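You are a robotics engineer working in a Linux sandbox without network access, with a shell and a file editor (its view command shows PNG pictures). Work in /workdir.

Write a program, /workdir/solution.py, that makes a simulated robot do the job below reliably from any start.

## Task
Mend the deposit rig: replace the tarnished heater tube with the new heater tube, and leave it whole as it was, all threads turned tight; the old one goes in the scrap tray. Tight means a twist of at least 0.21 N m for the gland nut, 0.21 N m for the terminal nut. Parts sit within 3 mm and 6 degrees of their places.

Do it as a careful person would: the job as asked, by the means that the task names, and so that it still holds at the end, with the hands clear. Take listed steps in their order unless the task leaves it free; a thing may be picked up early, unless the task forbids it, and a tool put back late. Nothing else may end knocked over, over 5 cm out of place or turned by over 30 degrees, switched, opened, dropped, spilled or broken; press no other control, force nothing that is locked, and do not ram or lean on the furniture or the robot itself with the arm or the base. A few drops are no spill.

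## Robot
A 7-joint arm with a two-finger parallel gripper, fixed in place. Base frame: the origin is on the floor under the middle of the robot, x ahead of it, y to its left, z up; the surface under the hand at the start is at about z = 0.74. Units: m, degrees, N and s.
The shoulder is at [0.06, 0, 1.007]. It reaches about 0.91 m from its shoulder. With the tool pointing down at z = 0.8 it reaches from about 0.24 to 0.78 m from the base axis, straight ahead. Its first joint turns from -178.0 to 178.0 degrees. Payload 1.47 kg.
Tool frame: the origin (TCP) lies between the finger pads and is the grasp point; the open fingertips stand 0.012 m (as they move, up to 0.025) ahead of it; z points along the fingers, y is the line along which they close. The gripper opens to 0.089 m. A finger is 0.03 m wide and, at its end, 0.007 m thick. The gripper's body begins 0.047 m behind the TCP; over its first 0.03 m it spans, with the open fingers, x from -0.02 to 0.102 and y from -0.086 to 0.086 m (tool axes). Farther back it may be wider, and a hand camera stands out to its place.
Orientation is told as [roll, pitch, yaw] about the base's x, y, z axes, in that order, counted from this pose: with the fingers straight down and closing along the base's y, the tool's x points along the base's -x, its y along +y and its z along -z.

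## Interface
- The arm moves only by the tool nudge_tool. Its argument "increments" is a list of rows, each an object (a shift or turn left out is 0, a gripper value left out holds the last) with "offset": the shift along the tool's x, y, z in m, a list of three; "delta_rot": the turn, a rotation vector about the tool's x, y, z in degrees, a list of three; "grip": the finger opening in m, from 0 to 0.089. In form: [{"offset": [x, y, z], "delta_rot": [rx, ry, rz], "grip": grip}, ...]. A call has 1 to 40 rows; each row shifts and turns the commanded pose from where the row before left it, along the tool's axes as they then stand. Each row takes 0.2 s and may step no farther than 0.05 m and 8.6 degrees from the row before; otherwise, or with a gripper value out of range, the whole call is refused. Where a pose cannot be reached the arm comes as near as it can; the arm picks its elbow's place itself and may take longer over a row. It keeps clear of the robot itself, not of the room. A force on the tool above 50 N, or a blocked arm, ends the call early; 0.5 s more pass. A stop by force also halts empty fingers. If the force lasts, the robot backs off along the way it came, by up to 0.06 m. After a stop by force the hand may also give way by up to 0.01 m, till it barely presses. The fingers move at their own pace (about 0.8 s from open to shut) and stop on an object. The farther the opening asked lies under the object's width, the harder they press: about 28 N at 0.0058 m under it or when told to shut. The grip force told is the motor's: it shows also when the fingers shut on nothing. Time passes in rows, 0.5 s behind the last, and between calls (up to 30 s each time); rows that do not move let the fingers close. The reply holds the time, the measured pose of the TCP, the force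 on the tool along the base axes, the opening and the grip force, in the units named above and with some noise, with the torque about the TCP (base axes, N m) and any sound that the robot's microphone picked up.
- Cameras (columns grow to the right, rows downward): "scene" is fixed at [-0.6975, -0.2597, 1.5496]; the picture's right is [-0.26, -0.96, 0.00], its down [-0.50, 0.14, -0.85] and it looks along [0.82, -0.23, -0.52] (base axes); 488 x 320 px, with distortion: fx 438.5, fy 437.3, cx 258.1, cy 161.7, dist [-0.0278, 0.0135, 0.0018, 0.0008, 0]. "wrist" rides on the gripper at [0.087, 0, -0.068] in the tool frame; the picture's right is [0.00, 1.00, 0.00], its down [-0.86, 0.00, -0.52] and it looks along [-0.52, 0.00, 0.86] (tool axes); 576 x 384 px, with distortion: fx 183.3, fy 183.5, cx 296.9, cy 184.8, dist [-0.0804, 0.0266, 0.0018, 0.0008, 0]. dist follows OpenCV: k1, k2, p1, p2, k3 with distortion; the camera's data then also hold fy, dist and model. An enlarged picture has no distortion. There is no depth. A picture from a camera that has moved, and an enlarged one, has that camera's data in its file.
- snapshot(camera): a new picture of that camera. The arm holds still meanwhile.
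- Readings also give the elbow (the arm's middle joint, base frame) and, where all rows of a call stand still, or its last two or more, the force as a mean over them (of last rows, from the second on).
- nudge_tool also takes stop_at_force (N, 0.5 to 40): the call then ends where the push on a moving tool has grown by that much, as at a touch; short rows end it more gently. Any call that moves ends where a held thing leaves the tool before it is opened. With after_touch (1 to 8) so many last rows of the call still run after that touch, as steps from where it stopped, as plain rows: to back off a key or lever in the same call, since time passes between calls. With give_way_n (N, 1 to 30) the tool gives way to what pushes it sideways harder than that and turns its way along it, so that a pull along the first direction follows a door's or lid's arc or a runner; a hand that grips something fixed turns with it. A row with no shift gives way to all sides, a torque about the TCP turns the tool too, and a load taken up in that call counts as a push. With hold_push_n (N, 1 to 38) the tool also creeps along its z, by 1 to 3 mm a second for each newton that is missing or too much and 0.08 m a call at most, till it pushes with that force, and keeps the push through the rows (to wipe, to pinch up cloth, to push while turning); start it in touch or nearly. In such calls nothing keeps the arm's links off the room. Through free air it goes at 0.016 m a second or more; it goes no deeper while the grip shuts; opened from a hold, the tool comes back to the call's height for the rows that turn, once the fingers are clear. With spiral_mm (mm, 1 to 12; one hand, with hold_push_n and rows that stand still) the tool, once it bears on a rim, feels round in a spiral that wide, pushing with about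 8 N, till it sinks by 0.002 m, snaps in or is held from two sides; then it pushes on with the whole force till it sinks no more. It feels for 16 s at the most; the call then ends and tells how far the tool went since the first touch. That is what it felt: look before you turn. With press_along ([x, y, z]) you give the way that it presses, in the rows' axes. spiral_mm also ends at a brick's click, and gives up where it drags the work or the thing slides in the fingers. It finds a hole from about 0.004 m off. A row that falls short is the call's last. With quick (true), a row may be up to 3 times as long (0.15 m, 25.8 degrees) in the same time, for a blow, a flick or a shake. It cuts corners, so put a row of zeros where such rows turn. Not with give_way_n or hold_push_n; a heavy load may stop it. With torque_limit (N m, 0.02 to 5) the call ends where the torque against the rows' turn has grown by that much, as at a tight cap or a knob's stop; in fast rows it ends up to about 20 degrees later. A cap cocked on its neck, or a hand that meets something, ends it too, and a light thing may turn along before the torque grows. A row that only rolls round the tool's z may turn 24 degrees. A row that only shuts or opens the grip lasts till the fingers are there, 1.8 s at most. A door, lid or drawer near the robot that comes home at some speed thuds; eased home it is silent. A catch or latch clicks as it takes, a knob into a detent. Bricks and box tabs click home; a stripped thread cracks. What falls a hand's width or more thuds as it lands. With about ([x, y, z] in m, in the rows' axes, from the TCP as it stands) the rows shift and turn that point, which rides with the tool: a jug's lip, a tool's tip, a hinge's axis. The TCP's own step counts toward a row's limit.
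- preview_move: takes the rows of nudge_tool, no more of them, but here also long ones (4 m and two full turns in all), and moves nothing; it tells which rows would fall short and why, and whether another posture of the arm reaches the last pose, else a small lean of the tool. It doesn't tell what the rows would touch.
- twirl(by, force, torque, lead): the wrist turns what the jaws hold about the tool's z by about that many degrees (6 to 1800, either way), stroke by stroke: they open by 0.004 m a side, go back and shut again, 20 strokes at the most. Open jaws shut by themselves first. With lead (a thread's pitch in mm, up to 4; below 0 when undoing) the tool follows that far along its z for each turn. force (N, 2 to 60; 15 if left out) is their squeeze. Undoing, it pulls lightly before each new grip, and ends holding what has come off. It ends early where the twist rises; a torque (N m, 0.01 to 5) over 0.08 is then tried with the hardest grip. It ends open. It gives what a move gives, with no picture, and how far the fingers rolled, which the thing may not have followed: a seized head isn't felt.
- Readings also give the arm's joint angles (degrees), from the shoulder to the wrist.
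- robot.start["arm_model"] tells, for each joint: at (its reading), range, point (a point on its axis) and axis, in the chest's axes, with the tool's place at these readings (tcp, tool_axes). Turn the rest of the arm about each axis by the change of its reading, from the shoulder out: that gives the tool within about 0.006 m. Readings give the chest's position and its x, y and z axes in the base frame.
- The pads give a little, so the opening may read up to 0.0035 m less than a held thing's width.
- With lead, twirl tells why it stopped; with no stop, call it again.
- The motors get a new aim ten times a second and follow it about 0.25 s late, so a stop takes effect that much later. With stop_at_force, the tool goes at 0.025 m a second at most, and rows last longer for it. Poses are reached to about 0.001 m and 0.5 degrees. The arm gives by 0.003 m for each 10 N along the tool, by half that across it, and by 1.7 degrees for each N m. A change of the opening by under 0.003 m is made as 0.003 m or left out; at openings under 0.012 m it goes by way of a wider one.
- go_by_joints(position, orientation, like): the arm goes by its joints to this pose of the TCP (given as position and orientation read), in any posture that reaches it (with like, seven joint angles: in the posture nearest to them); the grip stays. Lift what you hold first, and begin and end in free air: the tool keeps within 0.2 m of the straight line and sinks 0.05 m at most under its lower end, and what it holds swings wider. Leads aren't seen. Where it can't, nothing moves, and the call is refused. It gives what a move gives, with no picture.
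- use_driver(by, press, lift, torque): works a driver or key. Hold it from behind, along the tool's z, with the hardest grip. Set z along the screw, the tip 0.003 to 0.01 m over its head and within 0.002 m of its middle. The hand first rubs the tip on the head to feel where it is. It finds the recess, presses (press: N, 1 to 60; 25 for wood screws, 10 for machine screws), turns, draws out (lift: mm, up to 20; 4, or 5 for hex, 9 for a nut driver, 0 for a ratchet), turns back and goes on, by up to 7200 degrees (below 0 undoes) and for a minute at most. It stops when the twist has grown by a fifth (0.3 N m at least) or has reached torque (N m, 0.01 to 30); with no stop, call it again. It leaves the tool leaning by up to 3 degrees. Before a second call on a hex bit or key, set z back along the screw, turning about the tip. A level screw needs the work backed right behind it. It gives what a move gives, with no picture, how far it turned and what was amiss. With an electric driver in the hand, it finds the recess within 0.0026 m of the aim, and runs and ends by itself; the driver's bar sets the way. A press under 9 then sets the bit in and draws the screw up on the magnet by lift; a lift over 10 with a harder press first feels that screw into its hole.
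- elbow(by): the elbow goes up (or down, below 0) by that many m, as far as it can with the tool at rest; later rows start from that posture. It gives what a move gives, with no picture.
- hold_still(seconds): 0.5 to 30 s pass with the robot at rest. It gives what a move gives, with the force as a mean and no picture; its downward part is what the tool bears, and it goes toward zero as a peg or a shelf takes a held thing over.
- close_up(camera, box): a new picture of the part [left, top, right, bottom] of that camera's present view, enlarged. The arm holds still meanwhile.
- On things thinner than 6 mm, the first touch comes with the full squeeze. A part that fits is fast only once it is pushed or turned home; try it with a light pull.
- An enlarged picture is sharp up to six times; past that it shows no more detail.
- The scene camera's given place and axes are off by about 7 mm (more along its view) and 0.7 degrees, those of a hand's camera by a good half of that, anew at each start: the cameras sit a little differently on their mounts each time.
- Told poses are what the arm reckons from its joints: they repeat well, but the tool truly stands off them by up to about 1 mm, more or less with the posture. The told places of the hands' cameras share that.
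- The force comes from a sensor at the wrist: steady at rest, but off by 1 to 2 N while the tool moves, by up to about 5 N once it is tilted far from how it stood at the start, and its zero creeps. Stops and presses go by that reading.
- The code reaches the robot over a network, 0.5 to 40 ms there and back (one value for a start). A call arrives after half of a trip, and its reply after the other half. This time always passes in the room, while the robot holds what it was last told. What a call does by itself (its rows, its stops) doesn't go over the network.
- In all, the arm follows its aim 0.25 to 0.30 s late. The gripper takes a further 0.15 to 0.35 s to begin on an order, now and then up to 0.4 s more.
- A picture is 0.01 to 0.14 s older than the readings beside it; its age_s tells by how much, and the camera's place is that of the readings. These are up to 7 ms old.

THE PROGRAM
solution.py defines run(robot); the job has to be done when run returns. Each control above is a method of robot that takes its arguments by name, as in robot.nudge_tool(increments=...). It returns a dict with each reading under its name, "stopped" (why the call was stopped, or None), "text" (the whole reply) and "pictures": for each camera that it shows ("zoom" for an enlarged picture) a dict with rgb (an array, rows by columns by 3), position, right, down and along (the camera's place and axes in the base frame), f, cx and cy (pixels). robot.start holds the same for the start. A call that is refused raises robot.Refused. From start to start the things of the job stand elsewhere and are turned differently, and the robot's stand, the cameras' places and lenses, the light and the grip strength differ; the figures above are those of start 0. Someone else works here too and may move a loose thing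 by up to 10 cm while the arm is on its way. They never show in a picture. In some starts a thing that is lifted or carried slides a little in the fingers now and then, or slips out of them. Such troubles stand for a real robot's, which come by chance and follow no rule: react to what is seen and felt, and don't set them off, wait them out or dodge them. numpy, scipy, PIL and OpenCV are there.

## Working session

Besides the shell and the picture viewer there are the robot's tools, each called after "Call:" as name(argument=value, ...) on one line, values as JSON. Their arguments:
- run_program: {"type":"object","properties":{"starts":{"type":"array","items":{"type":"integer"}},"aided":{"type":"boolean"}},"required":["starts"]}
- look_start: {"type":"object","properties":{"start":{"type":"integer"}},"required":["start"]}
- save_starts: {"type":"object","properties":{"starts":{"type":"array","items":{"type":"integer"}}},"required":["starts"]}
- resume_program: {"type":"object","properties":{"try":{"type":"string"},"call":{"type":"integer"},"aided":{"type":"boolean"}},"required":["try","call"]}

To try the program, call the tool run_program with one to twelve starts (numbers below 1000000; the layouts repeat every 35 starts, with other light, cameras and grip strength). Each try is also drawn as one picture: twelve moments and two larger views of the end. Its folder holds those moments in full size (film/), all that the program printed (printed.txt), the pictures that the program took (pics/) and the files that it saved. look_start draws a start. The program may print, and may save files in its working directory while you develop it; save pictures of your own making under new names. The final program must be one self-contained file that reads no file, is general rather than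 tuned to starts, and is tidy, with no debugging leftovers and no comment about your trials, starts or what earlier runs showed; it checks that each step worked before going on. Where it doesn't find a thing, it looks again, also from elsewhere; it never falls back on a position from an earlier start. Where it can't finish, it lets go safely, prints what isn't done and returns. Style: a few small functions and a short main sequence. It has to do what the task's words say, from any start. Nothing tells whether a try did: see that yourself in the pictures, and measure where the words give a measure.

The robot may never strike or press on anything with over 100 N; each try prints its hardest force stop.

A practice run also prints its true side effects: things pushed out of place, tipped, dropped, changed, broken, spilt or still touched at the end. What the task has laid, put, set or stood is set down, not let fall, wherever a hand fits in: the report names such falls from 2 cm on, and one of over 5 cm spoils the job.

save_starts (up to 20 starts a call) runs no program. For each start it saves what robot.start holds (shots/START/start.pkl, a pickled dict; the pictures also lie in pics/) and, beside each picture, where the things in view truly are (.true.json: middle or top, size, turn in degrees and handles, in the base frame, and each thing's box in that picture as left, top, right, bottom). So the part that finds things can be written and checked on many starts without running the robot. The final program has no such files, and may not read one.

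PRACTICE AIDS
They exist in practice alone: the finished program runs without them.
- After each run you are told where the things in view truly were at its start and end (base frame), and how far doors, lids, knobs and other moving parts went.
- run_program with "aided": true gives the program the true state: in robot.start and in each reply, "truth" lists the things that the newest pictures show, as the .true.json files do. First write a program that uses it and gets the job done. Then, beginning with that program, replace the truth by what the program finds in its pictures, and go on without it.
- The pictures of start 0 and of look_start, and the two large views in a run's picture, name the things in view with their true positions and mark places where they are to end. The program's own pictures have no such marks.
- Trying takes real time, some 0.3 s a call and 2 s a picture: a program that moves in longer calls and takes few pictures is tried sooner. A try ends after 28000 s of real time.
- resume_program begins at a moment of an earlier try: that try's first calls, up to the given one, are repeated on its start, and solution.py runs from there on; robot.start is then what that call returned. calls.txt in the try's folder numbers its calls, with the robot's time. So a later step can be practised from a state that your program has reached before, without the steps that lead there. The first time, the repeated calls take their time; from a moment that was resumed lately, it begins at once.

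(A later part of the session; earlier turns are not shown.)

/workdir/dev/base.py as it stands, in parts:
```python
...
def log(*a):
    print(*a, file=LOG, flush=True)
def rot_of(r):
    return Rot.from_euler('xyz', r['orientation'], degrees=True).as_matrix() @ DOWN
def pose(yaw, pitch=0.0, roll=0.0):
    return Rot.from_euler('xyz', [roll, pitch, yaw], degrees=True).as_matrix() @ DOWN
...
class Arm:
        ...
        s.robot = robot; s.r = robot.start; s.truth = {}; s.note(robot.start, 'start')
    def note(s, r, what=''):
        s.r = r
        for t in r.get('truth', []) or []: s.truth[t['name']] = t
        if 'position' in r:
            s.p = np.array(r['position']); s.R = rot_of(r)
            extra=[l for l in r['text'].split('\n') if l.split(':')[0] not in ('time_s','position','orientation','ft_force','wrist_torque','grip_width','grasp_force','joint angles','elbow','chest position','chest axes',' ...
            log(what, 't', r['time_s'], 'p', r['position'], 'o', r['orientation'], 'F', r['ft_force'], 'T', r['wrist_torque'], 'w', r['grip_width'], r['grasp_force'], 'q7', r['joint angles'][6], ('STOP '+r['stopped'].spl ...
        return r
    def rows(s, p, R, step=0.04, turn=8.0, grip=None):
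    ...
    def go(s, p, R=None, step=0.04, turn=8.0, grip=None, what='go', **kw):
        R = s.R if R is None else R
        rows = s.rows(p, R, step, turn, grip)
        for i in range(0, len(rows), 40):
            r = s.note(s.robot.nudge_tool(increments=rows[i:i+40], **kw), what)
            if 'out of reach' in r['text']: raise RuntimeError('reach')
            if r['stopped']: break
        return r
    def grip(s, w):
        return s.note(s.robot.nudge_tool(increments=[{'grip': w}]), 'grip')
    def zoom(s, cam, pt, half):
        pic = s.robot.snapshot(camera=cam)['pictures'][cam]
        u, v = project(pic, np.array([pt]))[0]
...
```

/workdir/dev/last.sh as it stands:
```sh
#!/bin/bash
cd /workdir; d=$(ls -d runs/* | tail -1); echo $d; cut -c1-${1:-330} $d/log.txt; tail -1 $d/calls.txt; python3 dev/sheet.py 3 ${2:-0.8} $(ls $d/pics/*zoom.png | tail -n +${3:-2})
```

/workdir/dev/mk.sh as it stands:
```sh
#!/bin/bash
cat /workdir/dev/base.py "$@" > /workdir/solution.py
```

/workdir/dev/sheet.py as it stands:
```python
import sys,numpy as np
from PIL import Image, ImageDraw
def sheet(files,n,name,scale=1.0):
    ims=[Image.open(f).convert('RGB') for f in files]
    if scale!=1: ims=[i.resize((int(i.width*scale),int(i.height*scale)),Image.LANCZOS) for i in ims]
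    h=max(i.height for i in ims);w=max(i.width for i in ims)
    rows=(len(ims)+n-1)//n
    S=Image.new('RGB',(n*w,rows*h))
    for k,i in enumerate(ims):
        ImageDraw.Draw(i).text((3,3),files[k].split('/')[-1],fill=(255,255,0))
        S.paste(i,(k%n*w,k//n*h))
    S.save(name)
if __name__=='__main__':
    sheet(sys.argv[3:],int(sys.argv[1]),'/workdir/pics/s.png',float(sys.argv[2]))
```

View /workdir/pics/s.png

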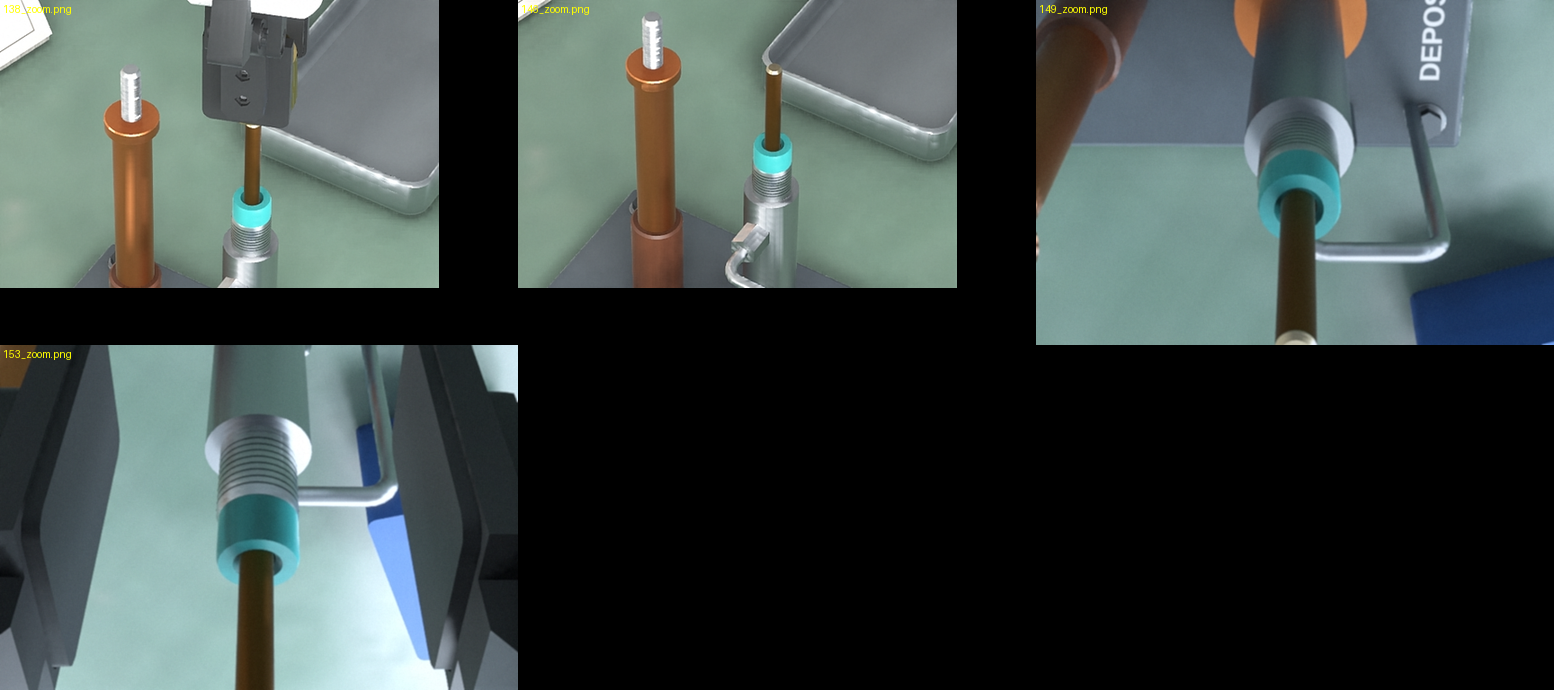

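```bash
cd /workdir; cat >> dev/base.py <<'EOF'
def lean(cam_az, deg):
    """camera towards azimuth cam_az; hand leaning deg towards the camera side"""
    return pose(cam_az+180) @ Rot.from_euler('y', -deg, degrees=True).as_matrix()
def park(a, xy, yaw, z, opening):
    a.go([a.p[0],a.p[1],1.0])
    a.go([xy[0],xy[1],1.0], pose(yaw))
    a.go([xy[0],xy[1],z+0.01], pose(yaw))
    a.go([xy[0],xy[1],z-0.01], pose(yaw), step=0.002, stop_at_force=3, what='touch')
    a.grip(opening)
    a.go([xy[0],xy[1],1.0], pose(yaw))
def brief(t): return (t['name'],t['centre'],t['yaw'],t['tilt'],t['foot_top_z'])
EOF
cat > dev/e7.py <<'EOF'
def run(robot):
    a = Arm(robot)
    T = a.truth
    g = np.array([0.61,0.07,0.867]); t = np.array([0.665,0.07,0.908])
    a.go([a.p[0],a.p[1],0.97])
    a.go([g[0],g[1],0.97], pose(180), grip=0.03)
    a.go([g[0],g[1],0.892], pose(180), step=0.02)
    a.go([g[0],g[1],0.892], pose(180))
    a.grip(0.009)
    a.go([g[0],g[1],0.96], step=0.005, stop_at_force=8, what='pull')
    a.zoom('wrist', a.p-[0,0,0.02], 32); log(brief(T['insulator bush']))
    park(a, [0.46,0.09], 180, 0.775, 0.03)
    a.zoom('scene', [0.46,0.09,0.75], 27); log(brief(T['insulator bush']))
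    R = lean(-120, 60); log(R)
    tip = np.array([g[0],g[1],0.897])
    p = tip - R[:,2]*0.020
    a.go(p - R[:,2]*0.05+[0,0,0.06], R, grip=0.025)
    a.go(p - R[:,2]*0.04, R)
    a.zoom('wrist', tip, 50)
    a.go(p, R, step=0.01, stop_at_force=5)
    a.go(p, R)
    a.grip(0.0)
    a.zoom('wrist', tip, 50)
    a.go(p+[0,0,0.14], R, step=0.005, stop_at_force=15, what='pull')
    a.zoom('scene', g+[0,0,0.06], 60); log(brief(T['tarnished heater tube']))
    a.zoom('scene', g, 27)
    R2 = lean(-90, -30)
    a.go([0.65,-0.12,1.04], lean(-90,60))
    a.go([0.65,-0.115,0.9], R2)
    a.go([0.65,-0.115-0.0+0.0,0.785], R2)
    a.go([0.65,-0.115,0.765], R2, step=0.002, stop_at_force=3, what='touch')
    a.zoom('scene', [0.65,-0.18,0.75], 60); log(brief(T['tarnished heater tube']))
    a.grip(0.016)
    a.go(a.p+[0,0,0.1])
    a.zoom('wrist', [0.65,-0.18,0.75], 90); log(brief(T['tarnished heater tube']))
    a.go([0.6,-0.1,1.0],pose(180))
EOF
dev/mk.sh dev/e7.py
```

```text
(no output)
```

Call:
resume_program(try="009_start3", call=129, aided=true)

```text
start 3: the program ran to its end; ended at 510 s after 41 calls; force stops 0; side effects: none; picture: runs/010_start3/film.png
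truly, at the start (base frame, m): new heater tube middle [0.536, 0.196, 0.824], turned -72.0 degrees; bus bar middle [0.665, 0.07, 0.895], turned 0.0 degrees; gland nut middle [0.61, 0.07, 0.867], turned 0.0 degrees; terminal nut middle [0.665, 0.07, 0.908], turned 0.0 degrees; tray top [0.65, -0.18, 0.744], turned -90.0 degrees
truly, at the end (base frame, m): new heater tube middle [0.536, 0.196, 0.824], turned -72.0 degrees; insulator bush middle [0.461, 0.089, 0.748], turned -1.0 degrees; bus bar middle [0.461, -0.201, 0.745], turned 0.0 degrees; gland nut middle [0.46, 0.02, 0.753], turned 1.0 degrees; terminal nut middle [0.481, -0.061, 0.748], turned 0.0 degrees; tarnished heater tube middle [0.653, -0.188, 0.747], turned 0.0 degrees; tray top [0.65, -0.18, 0.744], turned -90.0 degrees; scrap tray middle [0.65, -0.18, 0.751], turned -90.0 degrees; heater tube holder middle [0.529, 0.219, 0.762], turned -72.0 degrees; leaflet middle [0.957, 0.095, 0.873], turned -103.0 degrees
```

```bash
cd /workdir; dev/last.sh 230 0.7 | grep -v "^go" 
```

```text
runs/010_start3
start t 456.4 p [0.6099, 0.0313, 0.8893] o [0.1, -0.2, 90.1] F [0.1, -0.2, 0.7] T [0.02, 0.02, 0.02] w 0.0455 0.1 q7 65.6  4.58 times; it has an f, cx and cy of its own
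grip t 464.0 p [0.6097, 0.0706, 0.8927] o [0.4, 0.0, -179.6] F [-0.2, -0.1, 0.5] T [0.0, -0.02, 0.01] w 0.0149 15.5 q7 -12.2  mean force: [-0.1, -0.15, 0.4]
pull t 467.4 p [0.6101, 0.0694, 0.9599] o [0.4, 0.0, -179.6] F [-0.2, -0.6, 0.2] T [0.07, -0.02, 0.01] w 0.0149 15.9 q7 -9.4  
('insulator bush', [0.61, 0.069, 0.933], 0.0, 0, [0.924, 0.941])
touch t 473.6 p [0.4611, 0.0894, 0.7758] o [0.0, 0.0, -179.9] F [-0.3, -0.6, 1.0] T [0.06, 0.0, 0.02] w 0.0149 15.6 q7 -9.6 STOP stopped in row 7: the force on the tool changed by as much as was asked 
grip t 474.7 p [0.4611, 0.0894, 0.7758] o [0.0, 0.0, -179.9] F [0.0, -0.5, 0.4] T [0.05, 0.0, 0.02] w 0.03 0.1 q7 -9.6  mean force: [-0.03, -0.53, 0.39]
('insulator bush', [0.461, 0.089, 0.748], -1.0, 0, [0.74, 0.757])
[[-0.25      -0.8660254  0.4330127]
 [-0.4330127  0.5        0.75     ]
 [-0.8660254  0.        -0.5      ]]
grip t 487.2 p [0.6011, 0.0548, 0.9066] o [-0.4, -59.9, 60.3] F [-0.3, 0.2, 0.5] T [0.0, 0.15, 0.13] w 0.0059 27.0 q7 48.4  mean force: [0.15, -0.15, 0.54]
pull t 493.6 p [0.6021, 0.056, 1.0471] o [0.1, -60.0, 59.8] F [0.4, -0.4, 0.5] T [-0.06, 0.06, 0.07] w 0.0059 26.6 q7 69.2  
('tarnished heater tube', [0.611, 0.071, 0.975], 1.0, 0, [0.895, 1.056])
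touch t 503.8 p [0.6504, -0.1153, 0.7733] o [0.0, 30.1, 90.2] F [-0.2, 0.1, 0.6] T [0.04, -0.03, 0.03] w 0.0059 26.8 q7 123.9 STOP stopped in row 9: the force on the tool changed by as much as was asked 
('tarnished heater tube', [0.651, -0.188, 0.755], 0.0, 90, [0.751, 0.759])
grip t 505.0 p [0.6505, -0.1153, 0.7736] o [0.0, 30.1, 89.7] F [-0.2, -0.1, 0.5] T [0.04, -0.04, 0.04] w 0.0158 0.0 q7 124.1  mean force: [-0.32, -0.04, 0.76]
('tarnished heater tube', [0.653, -0.188, 0.747], 0.0, 90, [0.743, 0.751])
170 510.1 s nudge_tool
```

View /workdir/pics/s.png

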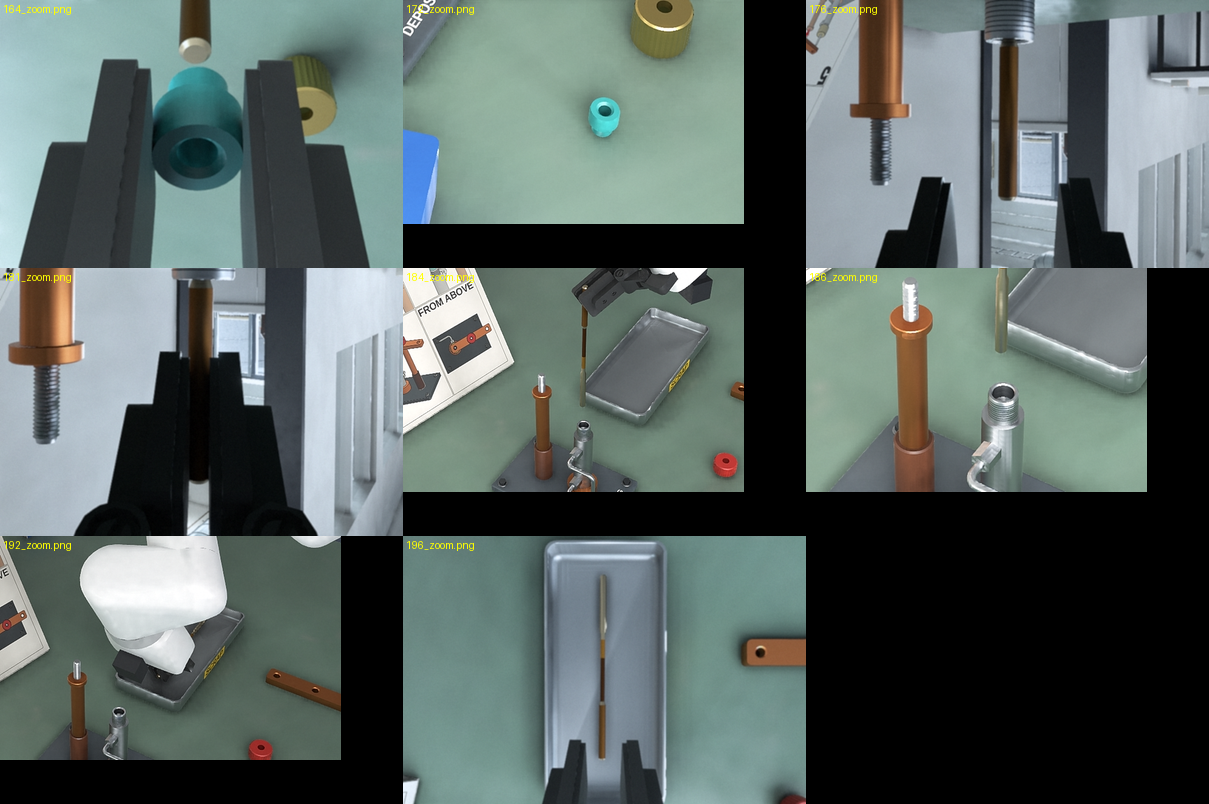

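```bash
cd /workdir; cat >> dev/base.py <<'EOF'
def fine(a, p, R, tol=0.0004, n=4):
    for i in range(n):
        a.go(p, R, what='fine')
        if np.linalg.norm(a.p-p)<tol: break
EOF
cat > dev/e8.py <<'EOF'
def run(robot):
    a = Arm(robot)
    T = a.truth
    g = np.array([0.61,0.07,0.867]); t = np.array([0.665,0.07,0.908])
    n = np.array([0.536,0.196]); R=pose(180)
    a.go([n[0],n[1],1.0], R, grip=0.025)
    a.go([n[0],n[1],0.905], R, step=0.02)
    fine(a,[n[0],n[1],0.905], R)
    a.grip(0.0)
    a.go([n[0],n[1],0.96], R, step=0.005, stop_at_force=15, what='pull')
    a.go([n[0],n[1],1.09], R)
    a.zoom('wrist', a.p-[0,0,0.1], 50); log(brief(T['new heater tube']))
    a.go([g[0],g[1],1.09], R)
    fine(a,[g[0],g[1],1.035], R)
    a.zoom('wrist', g, 32); log(brief(T['new heater tube']))
    R=pose(90)
    fine(a,[g[0],g[1],1.035], R)
    a.zoom('wrist', g, 32); log(brief(T['new heater tube']))
    a.go([g[0],g[1],0.90], R, step=0.004, stop_at_force=4, what='insert')
    a.zoom('wrist', g, 32); log(brief(T['new heater tube']))
    a.grip(0.02)
    a.go([g[0],g[1],0.96], R)
    a.zoom('wrist', g+[0,0,0.03], 40); log(brief(T['new heater tube']))
    b=np.array([0.461,0.089]); R=pose(180)
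    a.go([b[0],b[1],0.96], R, grip=0.03)
    a.go([b[0],b[1],0.776], R, step=0.03)
    fine(a,[b[0],b[1],0.776], R)
    a.grip(0.007)
    a.go([b[0],b[1],0.98], R)
    a.go([g[0],g[1],0.98], R)
    fine(a,[g[0],g[1],0.956], R)
    a.zoom('wrist', a.p-[0,0,0.03], 32); log(brief(T['insulator bush']))
    a.go([g[0],g[1],0.885], R, step=0.002, stop_at_force=4, what='insert')
    a.zoom('wrist', a.p-[0,0,0.03], 32); log(brief(T['insulator bush']))
EOF
dev/mk.sh dev/e8.py
```

```text
(no output)
```

Call:
resume_program(try="010_start3", call=170, aided=true)

```text
start 3: the program ran to its end; ended at 561 s after 46 calls; force stops 0; side effects: ht bush is still touched; picture: runs/011_start3/film.png
truly, at the start (base frame, m): new heater tube middle [0.536, 0.196, 0.824], turned -72.0 degrees; bus bar middle [0.665, 0.07, 0.895], turned 0.0 degrees; gland nut middle [0.61, 0.07, 0.867], turned 0.0 degrees; terminal nut middle [0.665, 0.07, 0.908], turned 0.0 degrees; tray top [0.65, -0.18, 0.744], turned -90.0 degrees
truly, at the end (base frame, m): new heater tube middle [0.61, 0.07, 0.835], turned -164.0 degrees; insulator bush middle [0.61, 0.07, 0.866], turned -1.0 degrees; bus bar middle [0.461, -0.201, 0.745], turned 0.0 degrees; gland nut middle [0.46, 0.02, 0.753], turned 1.0 degrees; terminal nut middle [0.481, -0.061, 0.748], turned 0.0 degrees; tarnished heater tube middle [0.653, -0.188, 0.747], turned 0.0 degrees; tray top [0.65, -0.18, 0.744], turned -90.0 degrees; heater tube holder middle [0.529, 0.219, 0.762], turned -72.0 degrees; scrap tray middle [0.65, -0.18, 0.751], turned -90.0 degrees; leaflet middle [0.957, 0.095, 0.873], turned -103.0 degrees
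```

```bash
cd /workdir; dev/last.sh 200 0.7 1| grep -v "^go" 
```

```text
runs/011_start3
start t 510.1 p [0.6009, -0.0987, 1.0006] o [0.1, -0.2, -179.8] F [-0.4, 0.0, -0.1] T [-0.01, -0.04, 0.01] w 0.0158 0.1 q7 3.2  
fine t 514.5 p [0.5357, 0.1959, 0.9051] o [0.0, 0.1, -179.8] F [-0.3, -0.4, 0.2] T [0.04, -0.03, 0.01] w 0.0248 0.0 q7 38.5  
grip t 515.6 p [0.5358, 0.1959, 0.9051] o [-0.5, -0.1, -179.8] F [-0.3, -0.2, 0.3] T [0.02, -0.04, 0.01] w 0.0059 27.3 q7 38.1  mean force: [-0.33, -0.29, 0.29]
pull t 518.4 p [0.5362, 0.1956, 0.9601] o [0.2, -0.3, -179.9] F [-0.5, -0.2, 0.0] T [0.01, -0.08, 0.01] w 0.0059 26.8 q7 35.7  
('new heater tube', [0.536, 0.195, 1.009], -73.0, 0, [0.928, 1.089])
fine t 522.1 p [0.61, 0.069, 1.0343] o [0.0, 0.1, 179.9] F [-0.2, -0.8, 0.1] T [0.1, -0.02, 0.01] w 0.0059 26.4 q7 21.5  
fine t 522.9 p [0.6101, 0.0704, 1.0355] o [0.0, 0.1, 180.0] F [-0.1, -0.6, 0.2] T [0.06, -0.02, 0.01] w 0.0059 27.5 q7 21.6  
fine t 523.6 p [0.6104, 0.0703, 1.0344] o [0.0, 0.1, 180.0] F [-0.1, -0.5, 0.5] T [0.05, -0.01, 0.02] w 0.0059 27.4 q7 21.6  
fine t 524.5 p [0.6098, 0.0688, 1.0355] o [-0.1, -0.3, 180.0] F [-0.2, -0.3, 0.6] T [0.02, -0.03, 0.01] w 0.0059 26.6 q7 21.4  
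('new heater tube', [0.61, 0.069, 0.955], -72.0, 0, [0.874, 1.035])
fine t 527.5 p [0.6102, 0.0705, 1.0348] o [0.0, -0.2, 89.9] F [0.0, -0.5, 0.3] T [0.05, 0.01, 0.01] w 0.0059 27.4 q7 106.9  
fine t 528.3 p [0.6102, 0.0704, 1.0357] o [0.0, -0.2, 90.1] F [-0.2, -0.1, 0.1] T [-0.02, -0.02, 0.01] w 0.0059 27.2 q7 106.7  
fine t 529.0 p [0.6092, 0.0688, 1.0351] o [0.2, 0.5, 90.1] F [0.1, -0.5, -0.5] T [0.05, 0.02, 0.0] w 0.0059 26.8 q7 106.9  
fine t 529.8 p [0.6104, 0.0717, 1.0348] o [-0.3, 0.2, 90.1] F [0.0, -0.5, 0.3] T [0.05, 0.0, 0.02] w 0.0059 26.6 q7 107.0  
('new heater tube', [0.611, 0.071, 0.954], -162.0, 0, [0.874, 1.035])
insert t 534.9 p [0.6106, 0.071, 0.9513] o [0.3, -0.1, 90.1] F [-0.4, -0.4, 0.2] T [-0.01, 0.01, 0.0] w 0.0059 27.1 q7 108.0 STOP stopped in row 23: the force on the tool changed by as much as was ask
('new heater tube', [0.61, 0.07, 0.871], -163.0, 1, [0.79, 0.951])
grip t 536.1 p [0.6108, 0.0711, 0.9516] o [-0.2, -0.4, 90.1] F [0.0, -0.4, 0.4] T [0.04, 0.01, 0.0] w 0.0201 0.0 q7 107.8  mean force: [-0.29, -0.44, 0.42]
('new heater tube', [0.61, 0.07, 0.835], -164.0, 0, [0.754, 0.915])
fine t 544.0 p [0.4608, 0.0896, 0.7754] o [0.4, -0.1, 179.9] F [-0.1, -0.3, 0.4] T [0.03, -0.01, 0.01] w 0.03 0.1 q7 28.2  
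fine t 544.8 p [0.4614, 0.089, 0.7764] o [0.1, 0.3, 179.9] F [-0.3, -0.4, 0.4] T [0.05, -0.03, 0.01] w 0.03 0.1 q7 27.7  
fine t 545.5 p [0.4604, 0.0883, 0.7752] o [-0.3, 0.0, -179.6] F [0.0, -0.3, 0.4] T [0.03, 0.01, 0.01] w 0.03 0.0 q7 26.5  
fine t 546.3 p [0.4609, 0.0896, 0.7763] o [-0.3, 0.0, 179.9] F [-0.1, -0.5, 0.4] T [0.04, -0.01, 0.01] w 0.03 0.2 q7 27.0  
grip t 547.4 p [0.4609, 0.0897, 0.7763] o [-0.1, -0.4, 179.9] F [0.0, -0.4, 0.1] T [0.03, 0.0, 0.01] w 0.0149 21.5 q7 27.3  mean force: [-0.03, -0.4, 0.17]
fine t 551.5 p [0.6094, 0.0705, 0.9574] o [0.0, 0.3, 179.9] F [0.1, -0.1, 0.2] T [0.01, 0.02, 0.01] w 0.0149 20.9 q7 20.3  
fine t 552.3 p [0.6099, 0.069, 0.9544] o [-0.1, -0.5, 179.9] F [-0.1, -0.4, 0.2] T [0.04, -0.02, 0.02] w 0.0149 21.3 q7 20.2  
fine t 553.0 p [0.6103, 0.0701, 0.9568] o [0.1, 0.3, -179.6] F [-0.3, -0.3, 0.3] T [0.02, -0.05, 0.01] w 0.0149 21.3 q7 19.9  
fine t 553.7 p [0.6104, 0.0701, 0.9556] o [0.4, -0.2, 179.9] F [0.0, -0.3, 0.1] T [0.03, 0.0, 0.01] w 0.0149 21.3 q7 20.6  
('insulator bush', [0.61, 0.07, 0.928], -1.0, 0, [0.919, 0.936])
insert t 561.1 p [0.6099, 0.0706, 0.8934] o [0.0, 0.2, 179.9] F [-0.3, -0.5, 0.8] T [0.04, -0.02, 0.02] w 0.0149 21.2 q7 22.6 STOP stopped in row 34: the force on the tool changed by as much as was as
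('insulator bush', [0.61, 0.07, 0.866], -1.0, 0, [0.857, 0.874])
216 561.2 s close_up
```

View /workdir/pics/s.png

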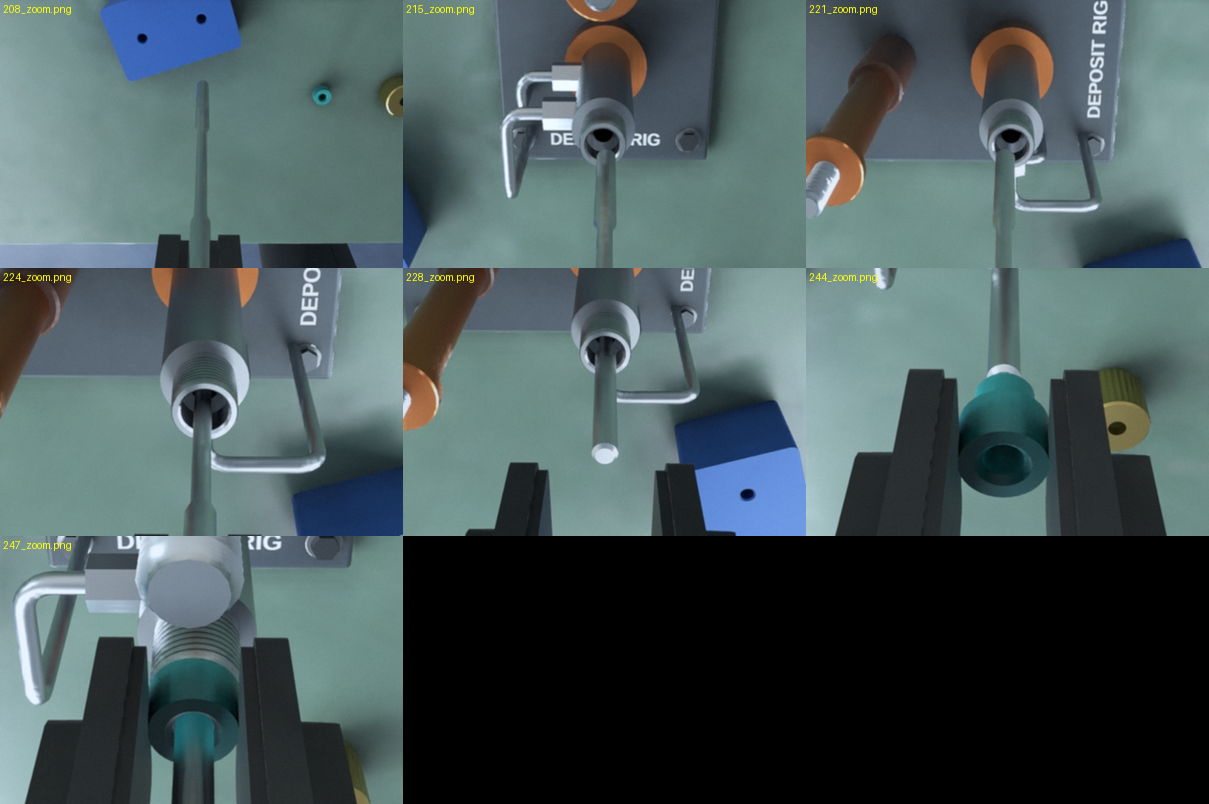

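```bash
cd /workdir
cat > dev/e9.py <<'EOF'
def run(robot):
    a = Arm(robot)
    rng=np.random.default_rng(0)
    def mv(off,rot=(0,0,0),n=1,tail=0):
        r=robot.nudge_tool(increments=[{'offset':list(np.array(off,float)/n),'delta_rot':list(np.array(rot,float)/n)}]*n+[{}]*tail)
        return r
    p0=np.array(a.r['position'])
    def show(w,r): log(w, np.round((np.array(r['position'])-p0)*1000,1), r['orientation'], r['joint angles'])
    for i in range(6):
        d=rng.normal(0,0.01,3); mv(d); show('back',mv(-d))
    for i in range(3):
        d=np.array([0,0,-0.01]); mv(d); show('same',mv(-d))
    for i in range(3):
        d=np.array([0,0,-0.01]); mv(d); show('slow',mv(-d,n=5,tail=3))
    for i in range(8): show('x+.2',mv([0.0002,0,0]))
    for i in range(8): show('x-.2',mv([-0.0002,0,0]))
    for i in range(8): show('ry+.1',mv([0,0,0],[0,0.1,0]))
    for i in range(4): show('zero',mv([0,0,0]))
    for i in range(3): show('hold',robot.hold_still(seconds=2))
EOF
dev/mk.sh dev/e9.py
```

```text
(no output)
```

Call:
resume_program(try="010_start3", call=170)

```text
start 3: the program ran to its end; ended at 561 s after 55 calls; force stops 0; side effects: none; picture: runs/012_start3/film.png
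truly, at the start (base frame, m): new heater tube middle [0.536, 0.196, 0.824], turned -72.0 degrees; bus bar middle [0.665, 0.07, 0.895], turned 0.0 degrees; gland nut middle [0.61, 0.07, 0.867], turned 0.0 degrees; terminal nut middle [0.665, 0.07, 0.908], turned 0.0 degrees; tray top [0.65, -0.18, 0.744], turned -90.0 degrees
truly, at the end (base frame, m): new heater tube middle [0.536, 0.196, 0.824], turned -72.0 degrees; insulator bush middle [0.461, 0.089, 0.748], turned -1.0 degrees; bus bar middle [0.461, -0.201, 0.745], turned 0.0 degrees; gland nut middle [0.46, 0.02, 0.753], turned 1.0 degrees; terminal nut middle [0.481, -0.061, 0.748], turned 0.0 degrees; tarnished heater tube middle [0.653, -0.188, 0.747], turned 0.0 degrees; tray top [0.65, -0.18, 0.744], turned -90.0 degrees; scrap tray middle [0.65, -0.18, 0.751], turned -90.0 degrees; heater tube holder middle [0.529, 0.219, 0.762], turned -72.0 degrees; leaflet middle [0.957, 0.095, 0.873], turned -103.0 degrees
```

```bash
cd /workdir; cat $(ls -d runs/* | tail -1)/log.txt | cut -c1-120
```

```text
start t 510.1 p [0.6009, -0.0987, 1.0006] o [0.1, -0.2, -179.8] F [-0.4, 0.0, -0.1] T [-0.01, -0.04, 0.01] w 0.0158 0.1 
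back [ 0.2 -0.9 -0.9] [0.1, -0.3, -179.9] [-56.8, 23.7, 57.0, 92.3, -20.5, 75.5, 3.2]
back [ 0.6 -0.8 -0.5] [0.2, -0.2, -179.9] [-56.6, 23.6, 56.8, 92.2, -20.4, 75.5, 3.2]
back [ 0.1 -1.6 -0.8] [0.2, -0.3, -180.0] [-56.5, 23.4, 56.4, 92.3, -20.2, 75.4, 3.0]
back [ 0.5 -0.5  0. ] [0.1, -0.2, -179.9] [-57.3, 24.0, 57.8, 92.1, -20.9, 75.7, 3.5]
back [-0.1 -0.9 -0.9] [0.1, -0.3, -180.0] [-57.0, 23.8, 57.3, 92.2, -20.7, 75.6, 3.4]
back [ 0.  -0.4  0.2] [0.2, -0.3, -179.9] [-56.9, 23.6, 57.2, 92.2, -20.5, 75.6, 3.3]
same [ 0.3 -0.5 -0.7] [0.1, -0.3, -180.0] [-56.5, 23.7, 56.7, 92.2, -20.4, 75.6, 3.2]
same [ 0.  -0.6 -0.2] [0.2, -0.3, -179.9] [-56.4, 23.4, 56.5, 92.2, -20.2, 75.5, 3.0]
same [-0.1 -1.   0.1] [0.2, -0.3, -179.9] [-57.5, 24.1, 58.1, 92.1, -21.1, 75.8, 3.6]
slow [ 0.3 -0.2 -0.8] [0.2, -0.3, -179.9] [-57.2, 23.9, 57.7, 92.3, -20.9, 75.6, 3.6]
slow [ 0.2 -0.5 -0.3] [0.2, -0.3, -179.9] [-57.0, 23.8, 57.4, 92.2, -20.7, 75.7, 3.4]
slow [ 0.3 -0.7 -0.6] [0.2, -0.3, -179.9] [-56.8, 23.7, 57.0, 92.2, -20.5, 75.6, 3.3]
x+.2 [ 0.3 -0.7 -0.6] [0.2, -0.3, -179.9] [-56.8, 23.7, 57.0, 92.2, -20.5, 75.6, 3.3]
x+.2 [ 0.3 -0.7 -0.6] [0.2, -0.3, -179.9] [-56.8, 23.7, 57.0, 92.2, -20.5, 75.6, 3.3]
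x+.2 [ 0.3 -0.7 -0.6] [0.2, -0.3, -179.9] [-56.8, 23.7, 57.0, 92.2, -20.5, 75.6, 3.3]
x+.2 [ 0.3 -0.7 -0.6] [0.2, -0.3, -179.9] [-56.8, 23.7, 57.0, 92.2, -20.5, 75.6, 3.3]
x+.2 [ 0.9 -0.6 -0.5] [0.2, -0.3, -180.0] [-56.6, 23.8, 56.9, 92.0, -20.6, 75.7, 3.3]
x+.2 [ 0.9 -0.4 -0.5] [0.2, -0.3, -179.9] [-56.6, 23.8, 56.9, 92.0, -20.6, 75.7, 3.3]
x+.2 [ 0.9 -0.5 -0.5] [0.2, -0.3, -179.9] [-56.6, 23.8, 56.9, 92.0, -20.6, 75.7, 3.3]
x+.2 [ 1.4 -0.7 -0.4] [0.2, -0.3, -180.0] [-56.4, 23.9, 56.8, 91.8, -20.7, 75.8, 3.4]
x-.2 [ 1.4 -0.6 -0.4] [0.2, -0.3, -179.9] [-56.4, 23.9, 56.8, 91.8, -20.7, 75.7, 3.4]
x-.2 [ 1.4 -0.6 -0.4] [0.2, -0.3, -179.9] [-56.4, 23.9, 56.8, 91.8, -20.7, 75.7, 3.4]
x-.2 [ 1.4 -0.6 -0.4] [0.2, -0.3, -179.9] [-56.4, 23.9, 56.8, 91.8, -20.7, 75.7, 3.4]
x-.2 [ 1.4 -0.6 -0.4] [0.2, -0.3, -179.9] [-56.4, 23.9, 56.8, 91.8, -20.7, 75.7, 3.4]
x-.2 [ 0.7 -1.2 -0.4] [0.2, -0.3, -179.9] [-56.7, 23.7, 56.9, 92.0, -20.6, 75.7, 3.2]
x-.2 [ 0.6 -1.3 -0.4] [0.2, -0.3, -179.9] [-56.6, 23.7, 56.9, 92.0, -20.6, 75.7, 3.2]
x-.2 [ 0.7 -1.2 -0.4] [0.2, -0.3, -179.9] [-56.6, 23.7, 56.9, 92.0, -20.6, 75.7, 3.2]
x-.2 [ 0.1  0.1 -0.4] [0.2, -0.3, -179.9] [-56.7, 23.6, 57.0, 92.2, -20.5, 75.6, 3.3]
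ry+.1 [ 0.   0.  -0.4] [0.2, -0.3, -179.9] [-56.7, 23.6, 57.0, 92.2, -20.5, 75.6, 3.3]
ry+.1 [-0.1  0.1 -0.6] [-0.1, 0.1, -179.9] [-57.3, 23.2, 57.2, 92.8, -20.0, 74.9, 3.0]
ry+.1 [-0.1  0.  -0.4] [-0.1, 0.1, -179.9] [-57.3, 23.2, 57.2, 92.8, -20.0, 74.9, 3.0]
ry+.1 [-0.1 -0.1 -0.4] [-0.1, 0.1, -179.9] [-57.3, 23.2, 57.2, 92.8, -20.0, 74.9, 3.0]
ry+.1 [-0.1 -0.1 -0.4] [-0.1, 0.1, -179.9] [-57.3, 23.2, 57.2, 92.8, -20.0, 74.9, 3.0]
ry+.1 [-0.1 -0.1 -0.4] [-0.1, 0.1, -179.9] [-57.3, 23.2, 57.2, 92.8, -20.0, 74.9, 3.0]
ry+.1 [-0.1 -0.1 -0.4] [-0.1, 0.1, -179.9] [-57.3, 23.2, 57.2, 92.8, -20.0, 74.9, 3.0]
ry+.1 [-0.1 -0.4 -0.5] [0.1, 0.9, -180.0] [-58.0, 22.5, 57.5, 93.8, -19.7, 73.6, 2.8]
zero [ 0.  -0.4 -0.6] [0.1, 0.8, -179.9] [-58.0, 22.6, 57.4, 93.8, -19.7, 73.7, 2.8]
zero [ 0.  -0.4 -0.6] [0.1, 0.8, -179.9] [-58.0, 22.5, 57.4, 93.8, -19.7, 73.7, 2.8]
zero [ 0.  -0.4 -0.6] [0.1, 0.8, -179.9] [-58.0, 22.5, 57.4, 93.8, -19.7, 73.7, 2.8]
zero [ 0.  -0.4 -0.6] [0.1, 0.8, -179.9] [-58.0, 22.5, 57.4, 93.8, -19.7, 73.7, 2.8]
hold [ 0.  -0.4 -0.6] [0.1, 0.8, -179.9] [-58.0, 22.5, 57.4, 93.8, -19.7, 73.7, 2.8]
hold [ 0.  -0.4 -0.6] [0.1, 0.8, -179.9] [-58.0, 22.5, 57.4, 93.8, -19.7, 73.7, 2.8]
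hold [ 0.  -0.4 -0.6] [0.1, 0.8, -179.9] [-58.0, 22.5, 57.4, 93.8, -19.7, 73.7, 2.8]
```

```bash
cd /workdir; python3 - <<'EOF'
s=open('dev/base.py').read()
s=s.replace("""            s.p = np.array(r['position']); s.R = rot_of(r)
""","""            s.m = np.array(r['position']); s.M = rot_of(r)
            if want is None:
                if not keep: s.p, s.R, s.n = s.m.copy(), s.M.copy(), 1
            else:
                p, R = want
                if r['stopped']:
                    d = p - s.p; L=np.linalg.norm(d)
                    if L>1e-6:
                        d/=L; p = s.p + d*((s.m-s.p)@d)
                    s.p, s.R = p, R
                else:
                    s.n = min(s.n+1, 12)
                    if np.abs(r['ft_force']).max()<1.5:
                        p = p + (s.m-p)/s.n
                        R = R @ Rot.from_rotvec(Rot.from_matrix(R.T@s.M).as_rotvec()/s.n).as_matrix()
                    s.p, s.R = p, R
""")
s=s.replace("def note(s, r, what=''):","def note(s, r, what='', want=None, keep=False):")
a=s.index("        rows = s.rows(p, R, step, turn, grip)"); b=s.index("    def grip(")
s=s[:a]+"""        rows = s.rows(p, R, step, turn, grip)
        for i in range(0, len(rows), 40):
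            q, C = s.p.copy(), s.R.copy()
            for row in rows[i:i+40]:
                q = q + C@row['offset']; C = C@Rot.from_rotvec(row['delta_rot'],degrees=True).as_matrix()
            r = s.note(s.robot.nudge_tool(increments=rows[i:i+40], **kw), what, (q,C))
            if 'out of reach' in r['text']: raise RuntimeError('reach')
            if r['stopped']: break
        return r
"""+s[b:]
s=s.replace("nudge_tool(increments=[{'grip': w}]), 'grip')","nudge_tool(increments=[{'grip': w}]), 'grip', keep=True)")
a=s.index("def fine(")
s=s[:a]
open('dev/base.py','w').write(s)
EOF
cat > dev/e10.py <<'EOF'
def run(robot):
    a = Arm(robot)
    T = a.truth
    g = np.array([0.61,0.07,0.867]); t = np.array([0.665,0.07,0.908])
    n = np.array([0.536,0.196]); R=pose(180)
    a.go([0.6,0,1.0], pose(170), grip=0.025)
    a.go([0.56,0.1,1.0], pose(160), grip=0.025)
    a.go([n[0],n[1],1.0], pose(170), grip=0.025)
    a.go([n[0],n[1],0.95], R, step=0.02)
    a.go([n[0],n[1],0.905], R, step=0.02)
    a.grip(0.0)
    a.go([n[0],n[1],0.96], R, step=0.005, stop_at_force=15, what='pull')
    a.go([n[0],n[1],1.06], R)
    a.go([g[0],g[1],1.06], R)
    a.go([g[0],g[1],1.035], R)
    a.zoom('wrist', g, 32); log(brief(T['new heater tube']))
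    for zb in (0.86,0.85,0.82,0.795,0.78,0.76):
        z=zb+0.161
        r=a.go([g[0],g[1],z], R, step=0.004, stop_at_force=4, what='insert')
        z=a.p[2]+(0.001 if r['stopped'] else 0)
        for d in ([1,0],[-1,0],[0,1],[0,-1]):
            a.go([g[0],g[1],z], R)
            a.go([g[0]+0.005*d[0],g[1]+0.005*d[1],z], R, step=0.0005, stop_at_force=1.0, what='side %.3f %s'%(zb,d))
        a.go([g[0],g[1],z], R)
        a.zoom('wrist', g, 32); log(brief(T['new heater tube']))
        if r['stopped']: break
EOF
dev/mk.sh dev/e10.py
```

```text
(no output)
```

Call:
resume_program(try="010_start3", call=170, aided=true)

```text
start 3: the program ran to its end; ended at 591 s after 84 calls; force stops 0; side effects: ht new is still touched; picture: runs/013_start3/film.png
truly, at the start (base frame, m): new heater tube middle [0.536, 0.196, 0.824], turned -72.0 degrees; bus bar middle [0.665, 0.07, 0.895], turned 0.0 degrees; gland nut middle [0.61, 0.07, 0.867], turned 0.0 degrees; terminal nut middle [0.665, 0.07, 0.908], turned 0.0 degrees; tray top [0.65, -0.18, 0.744], turned -90.0 degrees
truly, at the end (base frame, m): new heater tube middle [0.61, 0.07, 0.84], turned -74.0 degrees; insulator bush middle [0.461, 0.089, 0.748], turned -1.0 degrees; bus bar middle [0.461, -0.201, 0.745], turned 0.0 degrees; gland nut middle [0.46, 0.02, 0.753], turned 1.0 degrees; terminal nut middle [0.481, -0.061, 0.748], turned 0.0 degrees; tarnished heater tube middle [0.653, -0.188, 0.747], turned 0.0 degrees; tray top [0.65, -0.18, 0.744], turned -90.0 degrees; heater tube holder middle [0.529, 0.219, 0.762], turned -72.0 degrees; scrap tray middle [0.65, -0.18, 0.751], turned -90.0 degrees; leaflet middle [0.957, 0.095, 0.873], turned -103.0 degrees
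```

```bash
cd /workdir; dev/last.sh 300 0.7 1| grep -v "^go" | sed 's/ w 0.00.*STOP.*/ STOP/; s/ w 0.00.*//' 
```

```text
runs/013_start3
start t 510.1 p [0.6009, -0.0987, 1.0006] o [0.1, -0.2, -179.8] F [-0.4, 0.0, -0.1] T [-0.01, -0.04, 0.01] w 0.0158 0.1 q7 3.2  
grip t 516.9 p [0.5358, 0.1964, 0.9053] o [-0.1, 0.0, -179.8] F [-0.1, -0.4, 0.2] T [0.04, -0.01, 0.01]
pull t 519.6 p [0.5358, 0.1964, 0.961] o [-0.1, 0.1, -179.8] F [-0.1, -0.7, 0.2] T [0.08, 0.0, 0.01]
('new heater tube', [0.61, 0.07, 0.954], -72.0, 0, [0.874, 1.035])
insert t 524.4 p [0.6102, 0.0699, 1.0208] o [-0.1, 0.0, -179.9] F [-0.2, -0.6, 0.3] T [0.07, -0.02, 0.02]
side 0.860 [1, 0] t 527.4 p [0.6132, 0.0702, 1.0209] o [-0.1, -0.1, -179.8] F [-0.4, -0.3, 0.0] T [0.01, 0.03, 0.01] STOP
side 0.860 [-1, 0] t 529.6 p [0.6091, 0.0691, 1.021] o [-0.1, 0.0, -179.8] F [-0.4, -0.4, 0.4] T [0.04, -0.05, 0.02] STOP
side 0.860 [0, 1] t 532.8 p [0.6101, 0.0738, 1.0209] o [0.0, 0.1, -179.8] F [0.1, -1.0, 0.1] T [-0.03, -0.03, 0.01] STOP
side 0.860 [0, -1] t 535.7 p [0.6103, 0.0666, 1.021] o [-0.2, 0.0, -179.8] F [-0.1, 0.0, 0.3] T [0.12, -0.02, 0.01] STOP
('new heater tube', [0.61, 0.07, 0.94], -72.0, 0, [0.86, 1.021])
insert t 537.7 p [0.6104, 0.0707, 1.011] o [-0.1, 0.0, -179.8] F [0.0, -0.4, 0.4] T [0.02, 0.01, 0.02]
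side 0.850 [1, 0] t 540.2 p [0.6122, 0.0708, 1.0112] o [-0.1, 0.0, -179.8] F [-0.2, -0.8, 0.3] T [0.05, 0.02, 0.02] STOP
side 0.850 [-1, 0] t 542.7 p [0.6074, 0.0704, 1.0116] o [-0.1, 0.2, -179.8] F [0.3, -0.6, 0.1] T [0.05, -0.1, 0.01] STOP
side 0.850 [0, 1] t 544.6 p [0.6101, 0.0709, 1.0109] o [0.0, -0.1, -179.8] F [-0.8, -0.8, 0.2] T [-0.03, 0.0, 0.01] STOP
side 0.850 [0, -1] t 547.1 p [0.6101, 0.0684, 1.0116] o [-0.1, 0.1, 180.0] F [-0.7, 0.6, 0.1] T [0.13, 0.08, 0.01] STOP
('new heater tube', [0.611, 0.07, 0.931], -73.0, 0, [0.85, 1.011])
insert t 550.0 p [0.6107, 0.0701, 0.9804] o [0.0, 0.1, 180.0] F [-0.1, -0.6, 0.2] T [0.07, 0.0, 0.02]
side 0.820 [1, 0] t 552.2 p [0.6115, 0.0701, 0.9805] o [0.0, 0.0, 180.0] F [-0.6, -0.5, 0.2] T [0.09, 0.04, 0.02] STOP
side 0.820 [-1, 0] t 554.3 p [0.6088, 0.0701, 0.9805] o [0.0, 0.2, 180.0] F [0.4, -0.2, -0.2] T [0.02, -0.08, 0.01] STOP
side 0.820 [0, 1] t 556.4 p [0.6102, 0.0712, 0.9815] o [0.1, 0.0, 179.9] F [-0.5, -0.9, 0.2] T [-0.06, 0.04, 0.01] STOP
side 0.820 [0, -1] t 558.3 p [0.6099, 0.0695, 0.9813] o [-0.1, 0.0, 180.0] F [-0.4, 0.1, 0.2] T [0.04, 0.0, 0.02] STOP
('new heater tube', [0.61, 0.069, 0.9], -73.0, 0, [0.82, 0.981])
insert t 561.0 p [0.6097, 0.0698, 0.9555] o [-0.1, 0.0, 180.0] F [0.0, -0.1, 0.2] T [0.04, -0.03, 0.02]
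side 0.795 [1, 0] t 562.8 p [0.6106, 0.0702, 0.9558] o [0.0, 0.0, 180.0] F [-0.8, -0.2, 0.2] T [0.01, 0.04, 0.02] STOP
side 0.795 [-1, 0] t 564.9 p [0.6092, 0.0704, 0.9561] o [0.0, 0.2, 180.0] F [0.5, -0.3, 0.3] T [0.04, -0.08, 0.02] STOP
side 0.795 [0, 1] t 567.2 p [0.6099, 0.0713, 0.9555] o [0.1, 0.1, 180.0] F [-0.3, -1.2, 0.1] T [-0.03, -0.01, 0.02] STOP
side 0.795 [0, -1] t 569.1 p [0.6099, 0.07, 0.9555] o [-0.1, 0.1, 180.0] F [0.0, 0.0, 0.1] T [0.06, 0.03, 0.02] STOP
('new heater tube', [0.61, 0.07, 0.875], -73.0, 0, [0.794, 0.955])
insert t 571.3 p [0.6098, 0.0698, 0.9405] o [0.0, 0.0, 180.0] F [-0.3, -0.4, 0.0] T [0.04, -0.05, 0.02]
side 0.780 [1, 0] t 573.3 p [0.6103, 0.0698, 0.9408] o [0.0, 0.1, 179.9] F [-0.3, -0.3, 0.0] T [0.04, -0.04, 0.01] STOP
side 0.780 [-1, 0] t 575.1 p [0.6097, 0.0697, 0.9408] o [-0.1, 0.1, 180.0] F [0.1, 0.0, 0.0] T [0.05, -0.06, 0.01] STOP
side 0.780 [0, 1] t 577.6 p [0.6102, 0.0709, 0.9406] o [0.0, 0.1, 180.0] F [0.0, -0.6, 0.3] T [-0.03, -0.05, 0.01] STOP
side 0.780 [0, -1] t 579.6 p [0.6102, 0.0698, 0.9406] o [-0.1, 0.1, 179.9] F [-0.1, 0.2, 0.5] T [0.06, 0.0, 0.01] STOP
('new heater tube', [0.61, 0.07, 0.86], -74.0, 0, [0.779, 0.94])
insert t 582.0 p [0.6106, 0.0699, 0.921] o [0.0, 0.1, 180.0] F [-0.1, -0.6, 0.2] T [0.08, -0.01, 0.01]
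side 0.760 [1, 0] t 584.0 p [0.6108, 0.0702, 0.9213] o [-0.1, 0.1, 180.0] F [-0.3, -0.4, -0.1] T [0.07, 0.01, 0.01] STOP
side 0.760 [-1, 0] t 586.0 p [0.6095, 0.0702, 0.9212] o [-0.1, 0.2, 180.0] F [1.0, -0.3, 0.0] T [0.07, -0.05, 0.01] STOP
side 0.760 [0, 1] t 588.3 p [0.6098, 0.071, 0.921] o [0.0, 0.1, 180.0] F [0.1, -1.1, 0.4] T [-0.02, 0.0, 0.01] STOP
side 0.760 [0, -1] t 590.2 p [0.6103, 0.0701, 0.921] o [0.0, 0.1, 180.0] F [-0.3, -0.1, 0.4] T [0.05, 0.01, 0.01] STOP
('new heater tube', [0.61, 0.07, 0.84], -74.0, 0, [0.76, 0.921])
254 591.0 s close_up
```

```bash
cd /workdir
cat > dev/e11.py <<'EOF'
def run(robot):
    a = Arm(robot)
    T = a.truth
    g = np.array([0.61,0.07,0.867]); t = np.array([0.665,0.07,0.908])
    R=pose(180)
    a.grip(0.03)
    a.go([g[0],g[1],0.97], R)
    b=np.array([0.460,0.020])
    a.go([b[0],b[1],0.97], R, grip=0.045)
    a.go([b[0],b[1],0.8], R, step=0.03)
    a.go([b[0],b[1],0.773], R, step=0.03)
    a.grip(0.022)
    a.go([b[0],b[1],0.98], R)
    a.go([g[0],g[1],0.98], R)
    a.go([g[0],g[1],0.956], R)
    a.zoom('wrist', a.p-[0,0,0.03], 40); log(brief(T['gland nut']))
    a.go([g[0],g[1],0.885], R, step=0.002, stop_at_force=4, what='insert')
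    a.zoom('wrist', a.p-[0,0,0.02], 40); log(brief(T['gland nut']))
    for i in range(4):
        r=a.note(robot.twirl(by=1800, force=20, lead=1.5, torque=0.3),'twirl')
        a.zoom('wrist', a.p-[0,0,0.02], 40); log(brief(T['gland nut']))
        if r['stopped']: break
EOF
dev/mk.sh dev/e11.py
```

```text
(no output)
```

Call:
resume_program(try="011_start3", call=216, aided=true)

```text
start 3: the program ran to its end; ended at 691 s after 20 calls; force stops 0; side effects: none; picture: runs/014_start3/film.png
truly, at the start (base frame, m): new heater tube middle [0.536, 0.196, 0.824], turned -72.0 degrees; bus bar middle [0.665, 0.07, 0.895], turned 0.0 degrees; gland nut middle [0.61, 0.07, 0.867], turned 0.0 degrees; terminal nut middle [0.665, 0.07, 0.908], turned 0.0 degrees; tray top [0.65, -0.18, 0.744], turned -90.0 degrees
truly, at the end (base frame, m): new heater tube middle [0.61, 0.07, 0.835], turned -164.0 degrees; bus bar middle [0.461, -0.201, 0.745], turned 0.0 degrees; gland nut middle [0.61, 0.07, 0.867], turned -7.0 degrees; terminal nut middle [0.481, -0.061, 0.748], turned 0.0 degrees; tarnished heater tube middle [0.653, -0.188, 0.747], turned 0.0 degrees; tray top [0.65, -0.18, 0.744], turned -90.0 degrees; heater tube holder middle [0.529, 0.219, 0.762], turned -72.0 degrees; scrap tray middle [0.65, -0.18, 0.751], turned -90.0 degrees; leaflet middle [0.957, 0.095, 0.873], turned -103.0 degrees
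```

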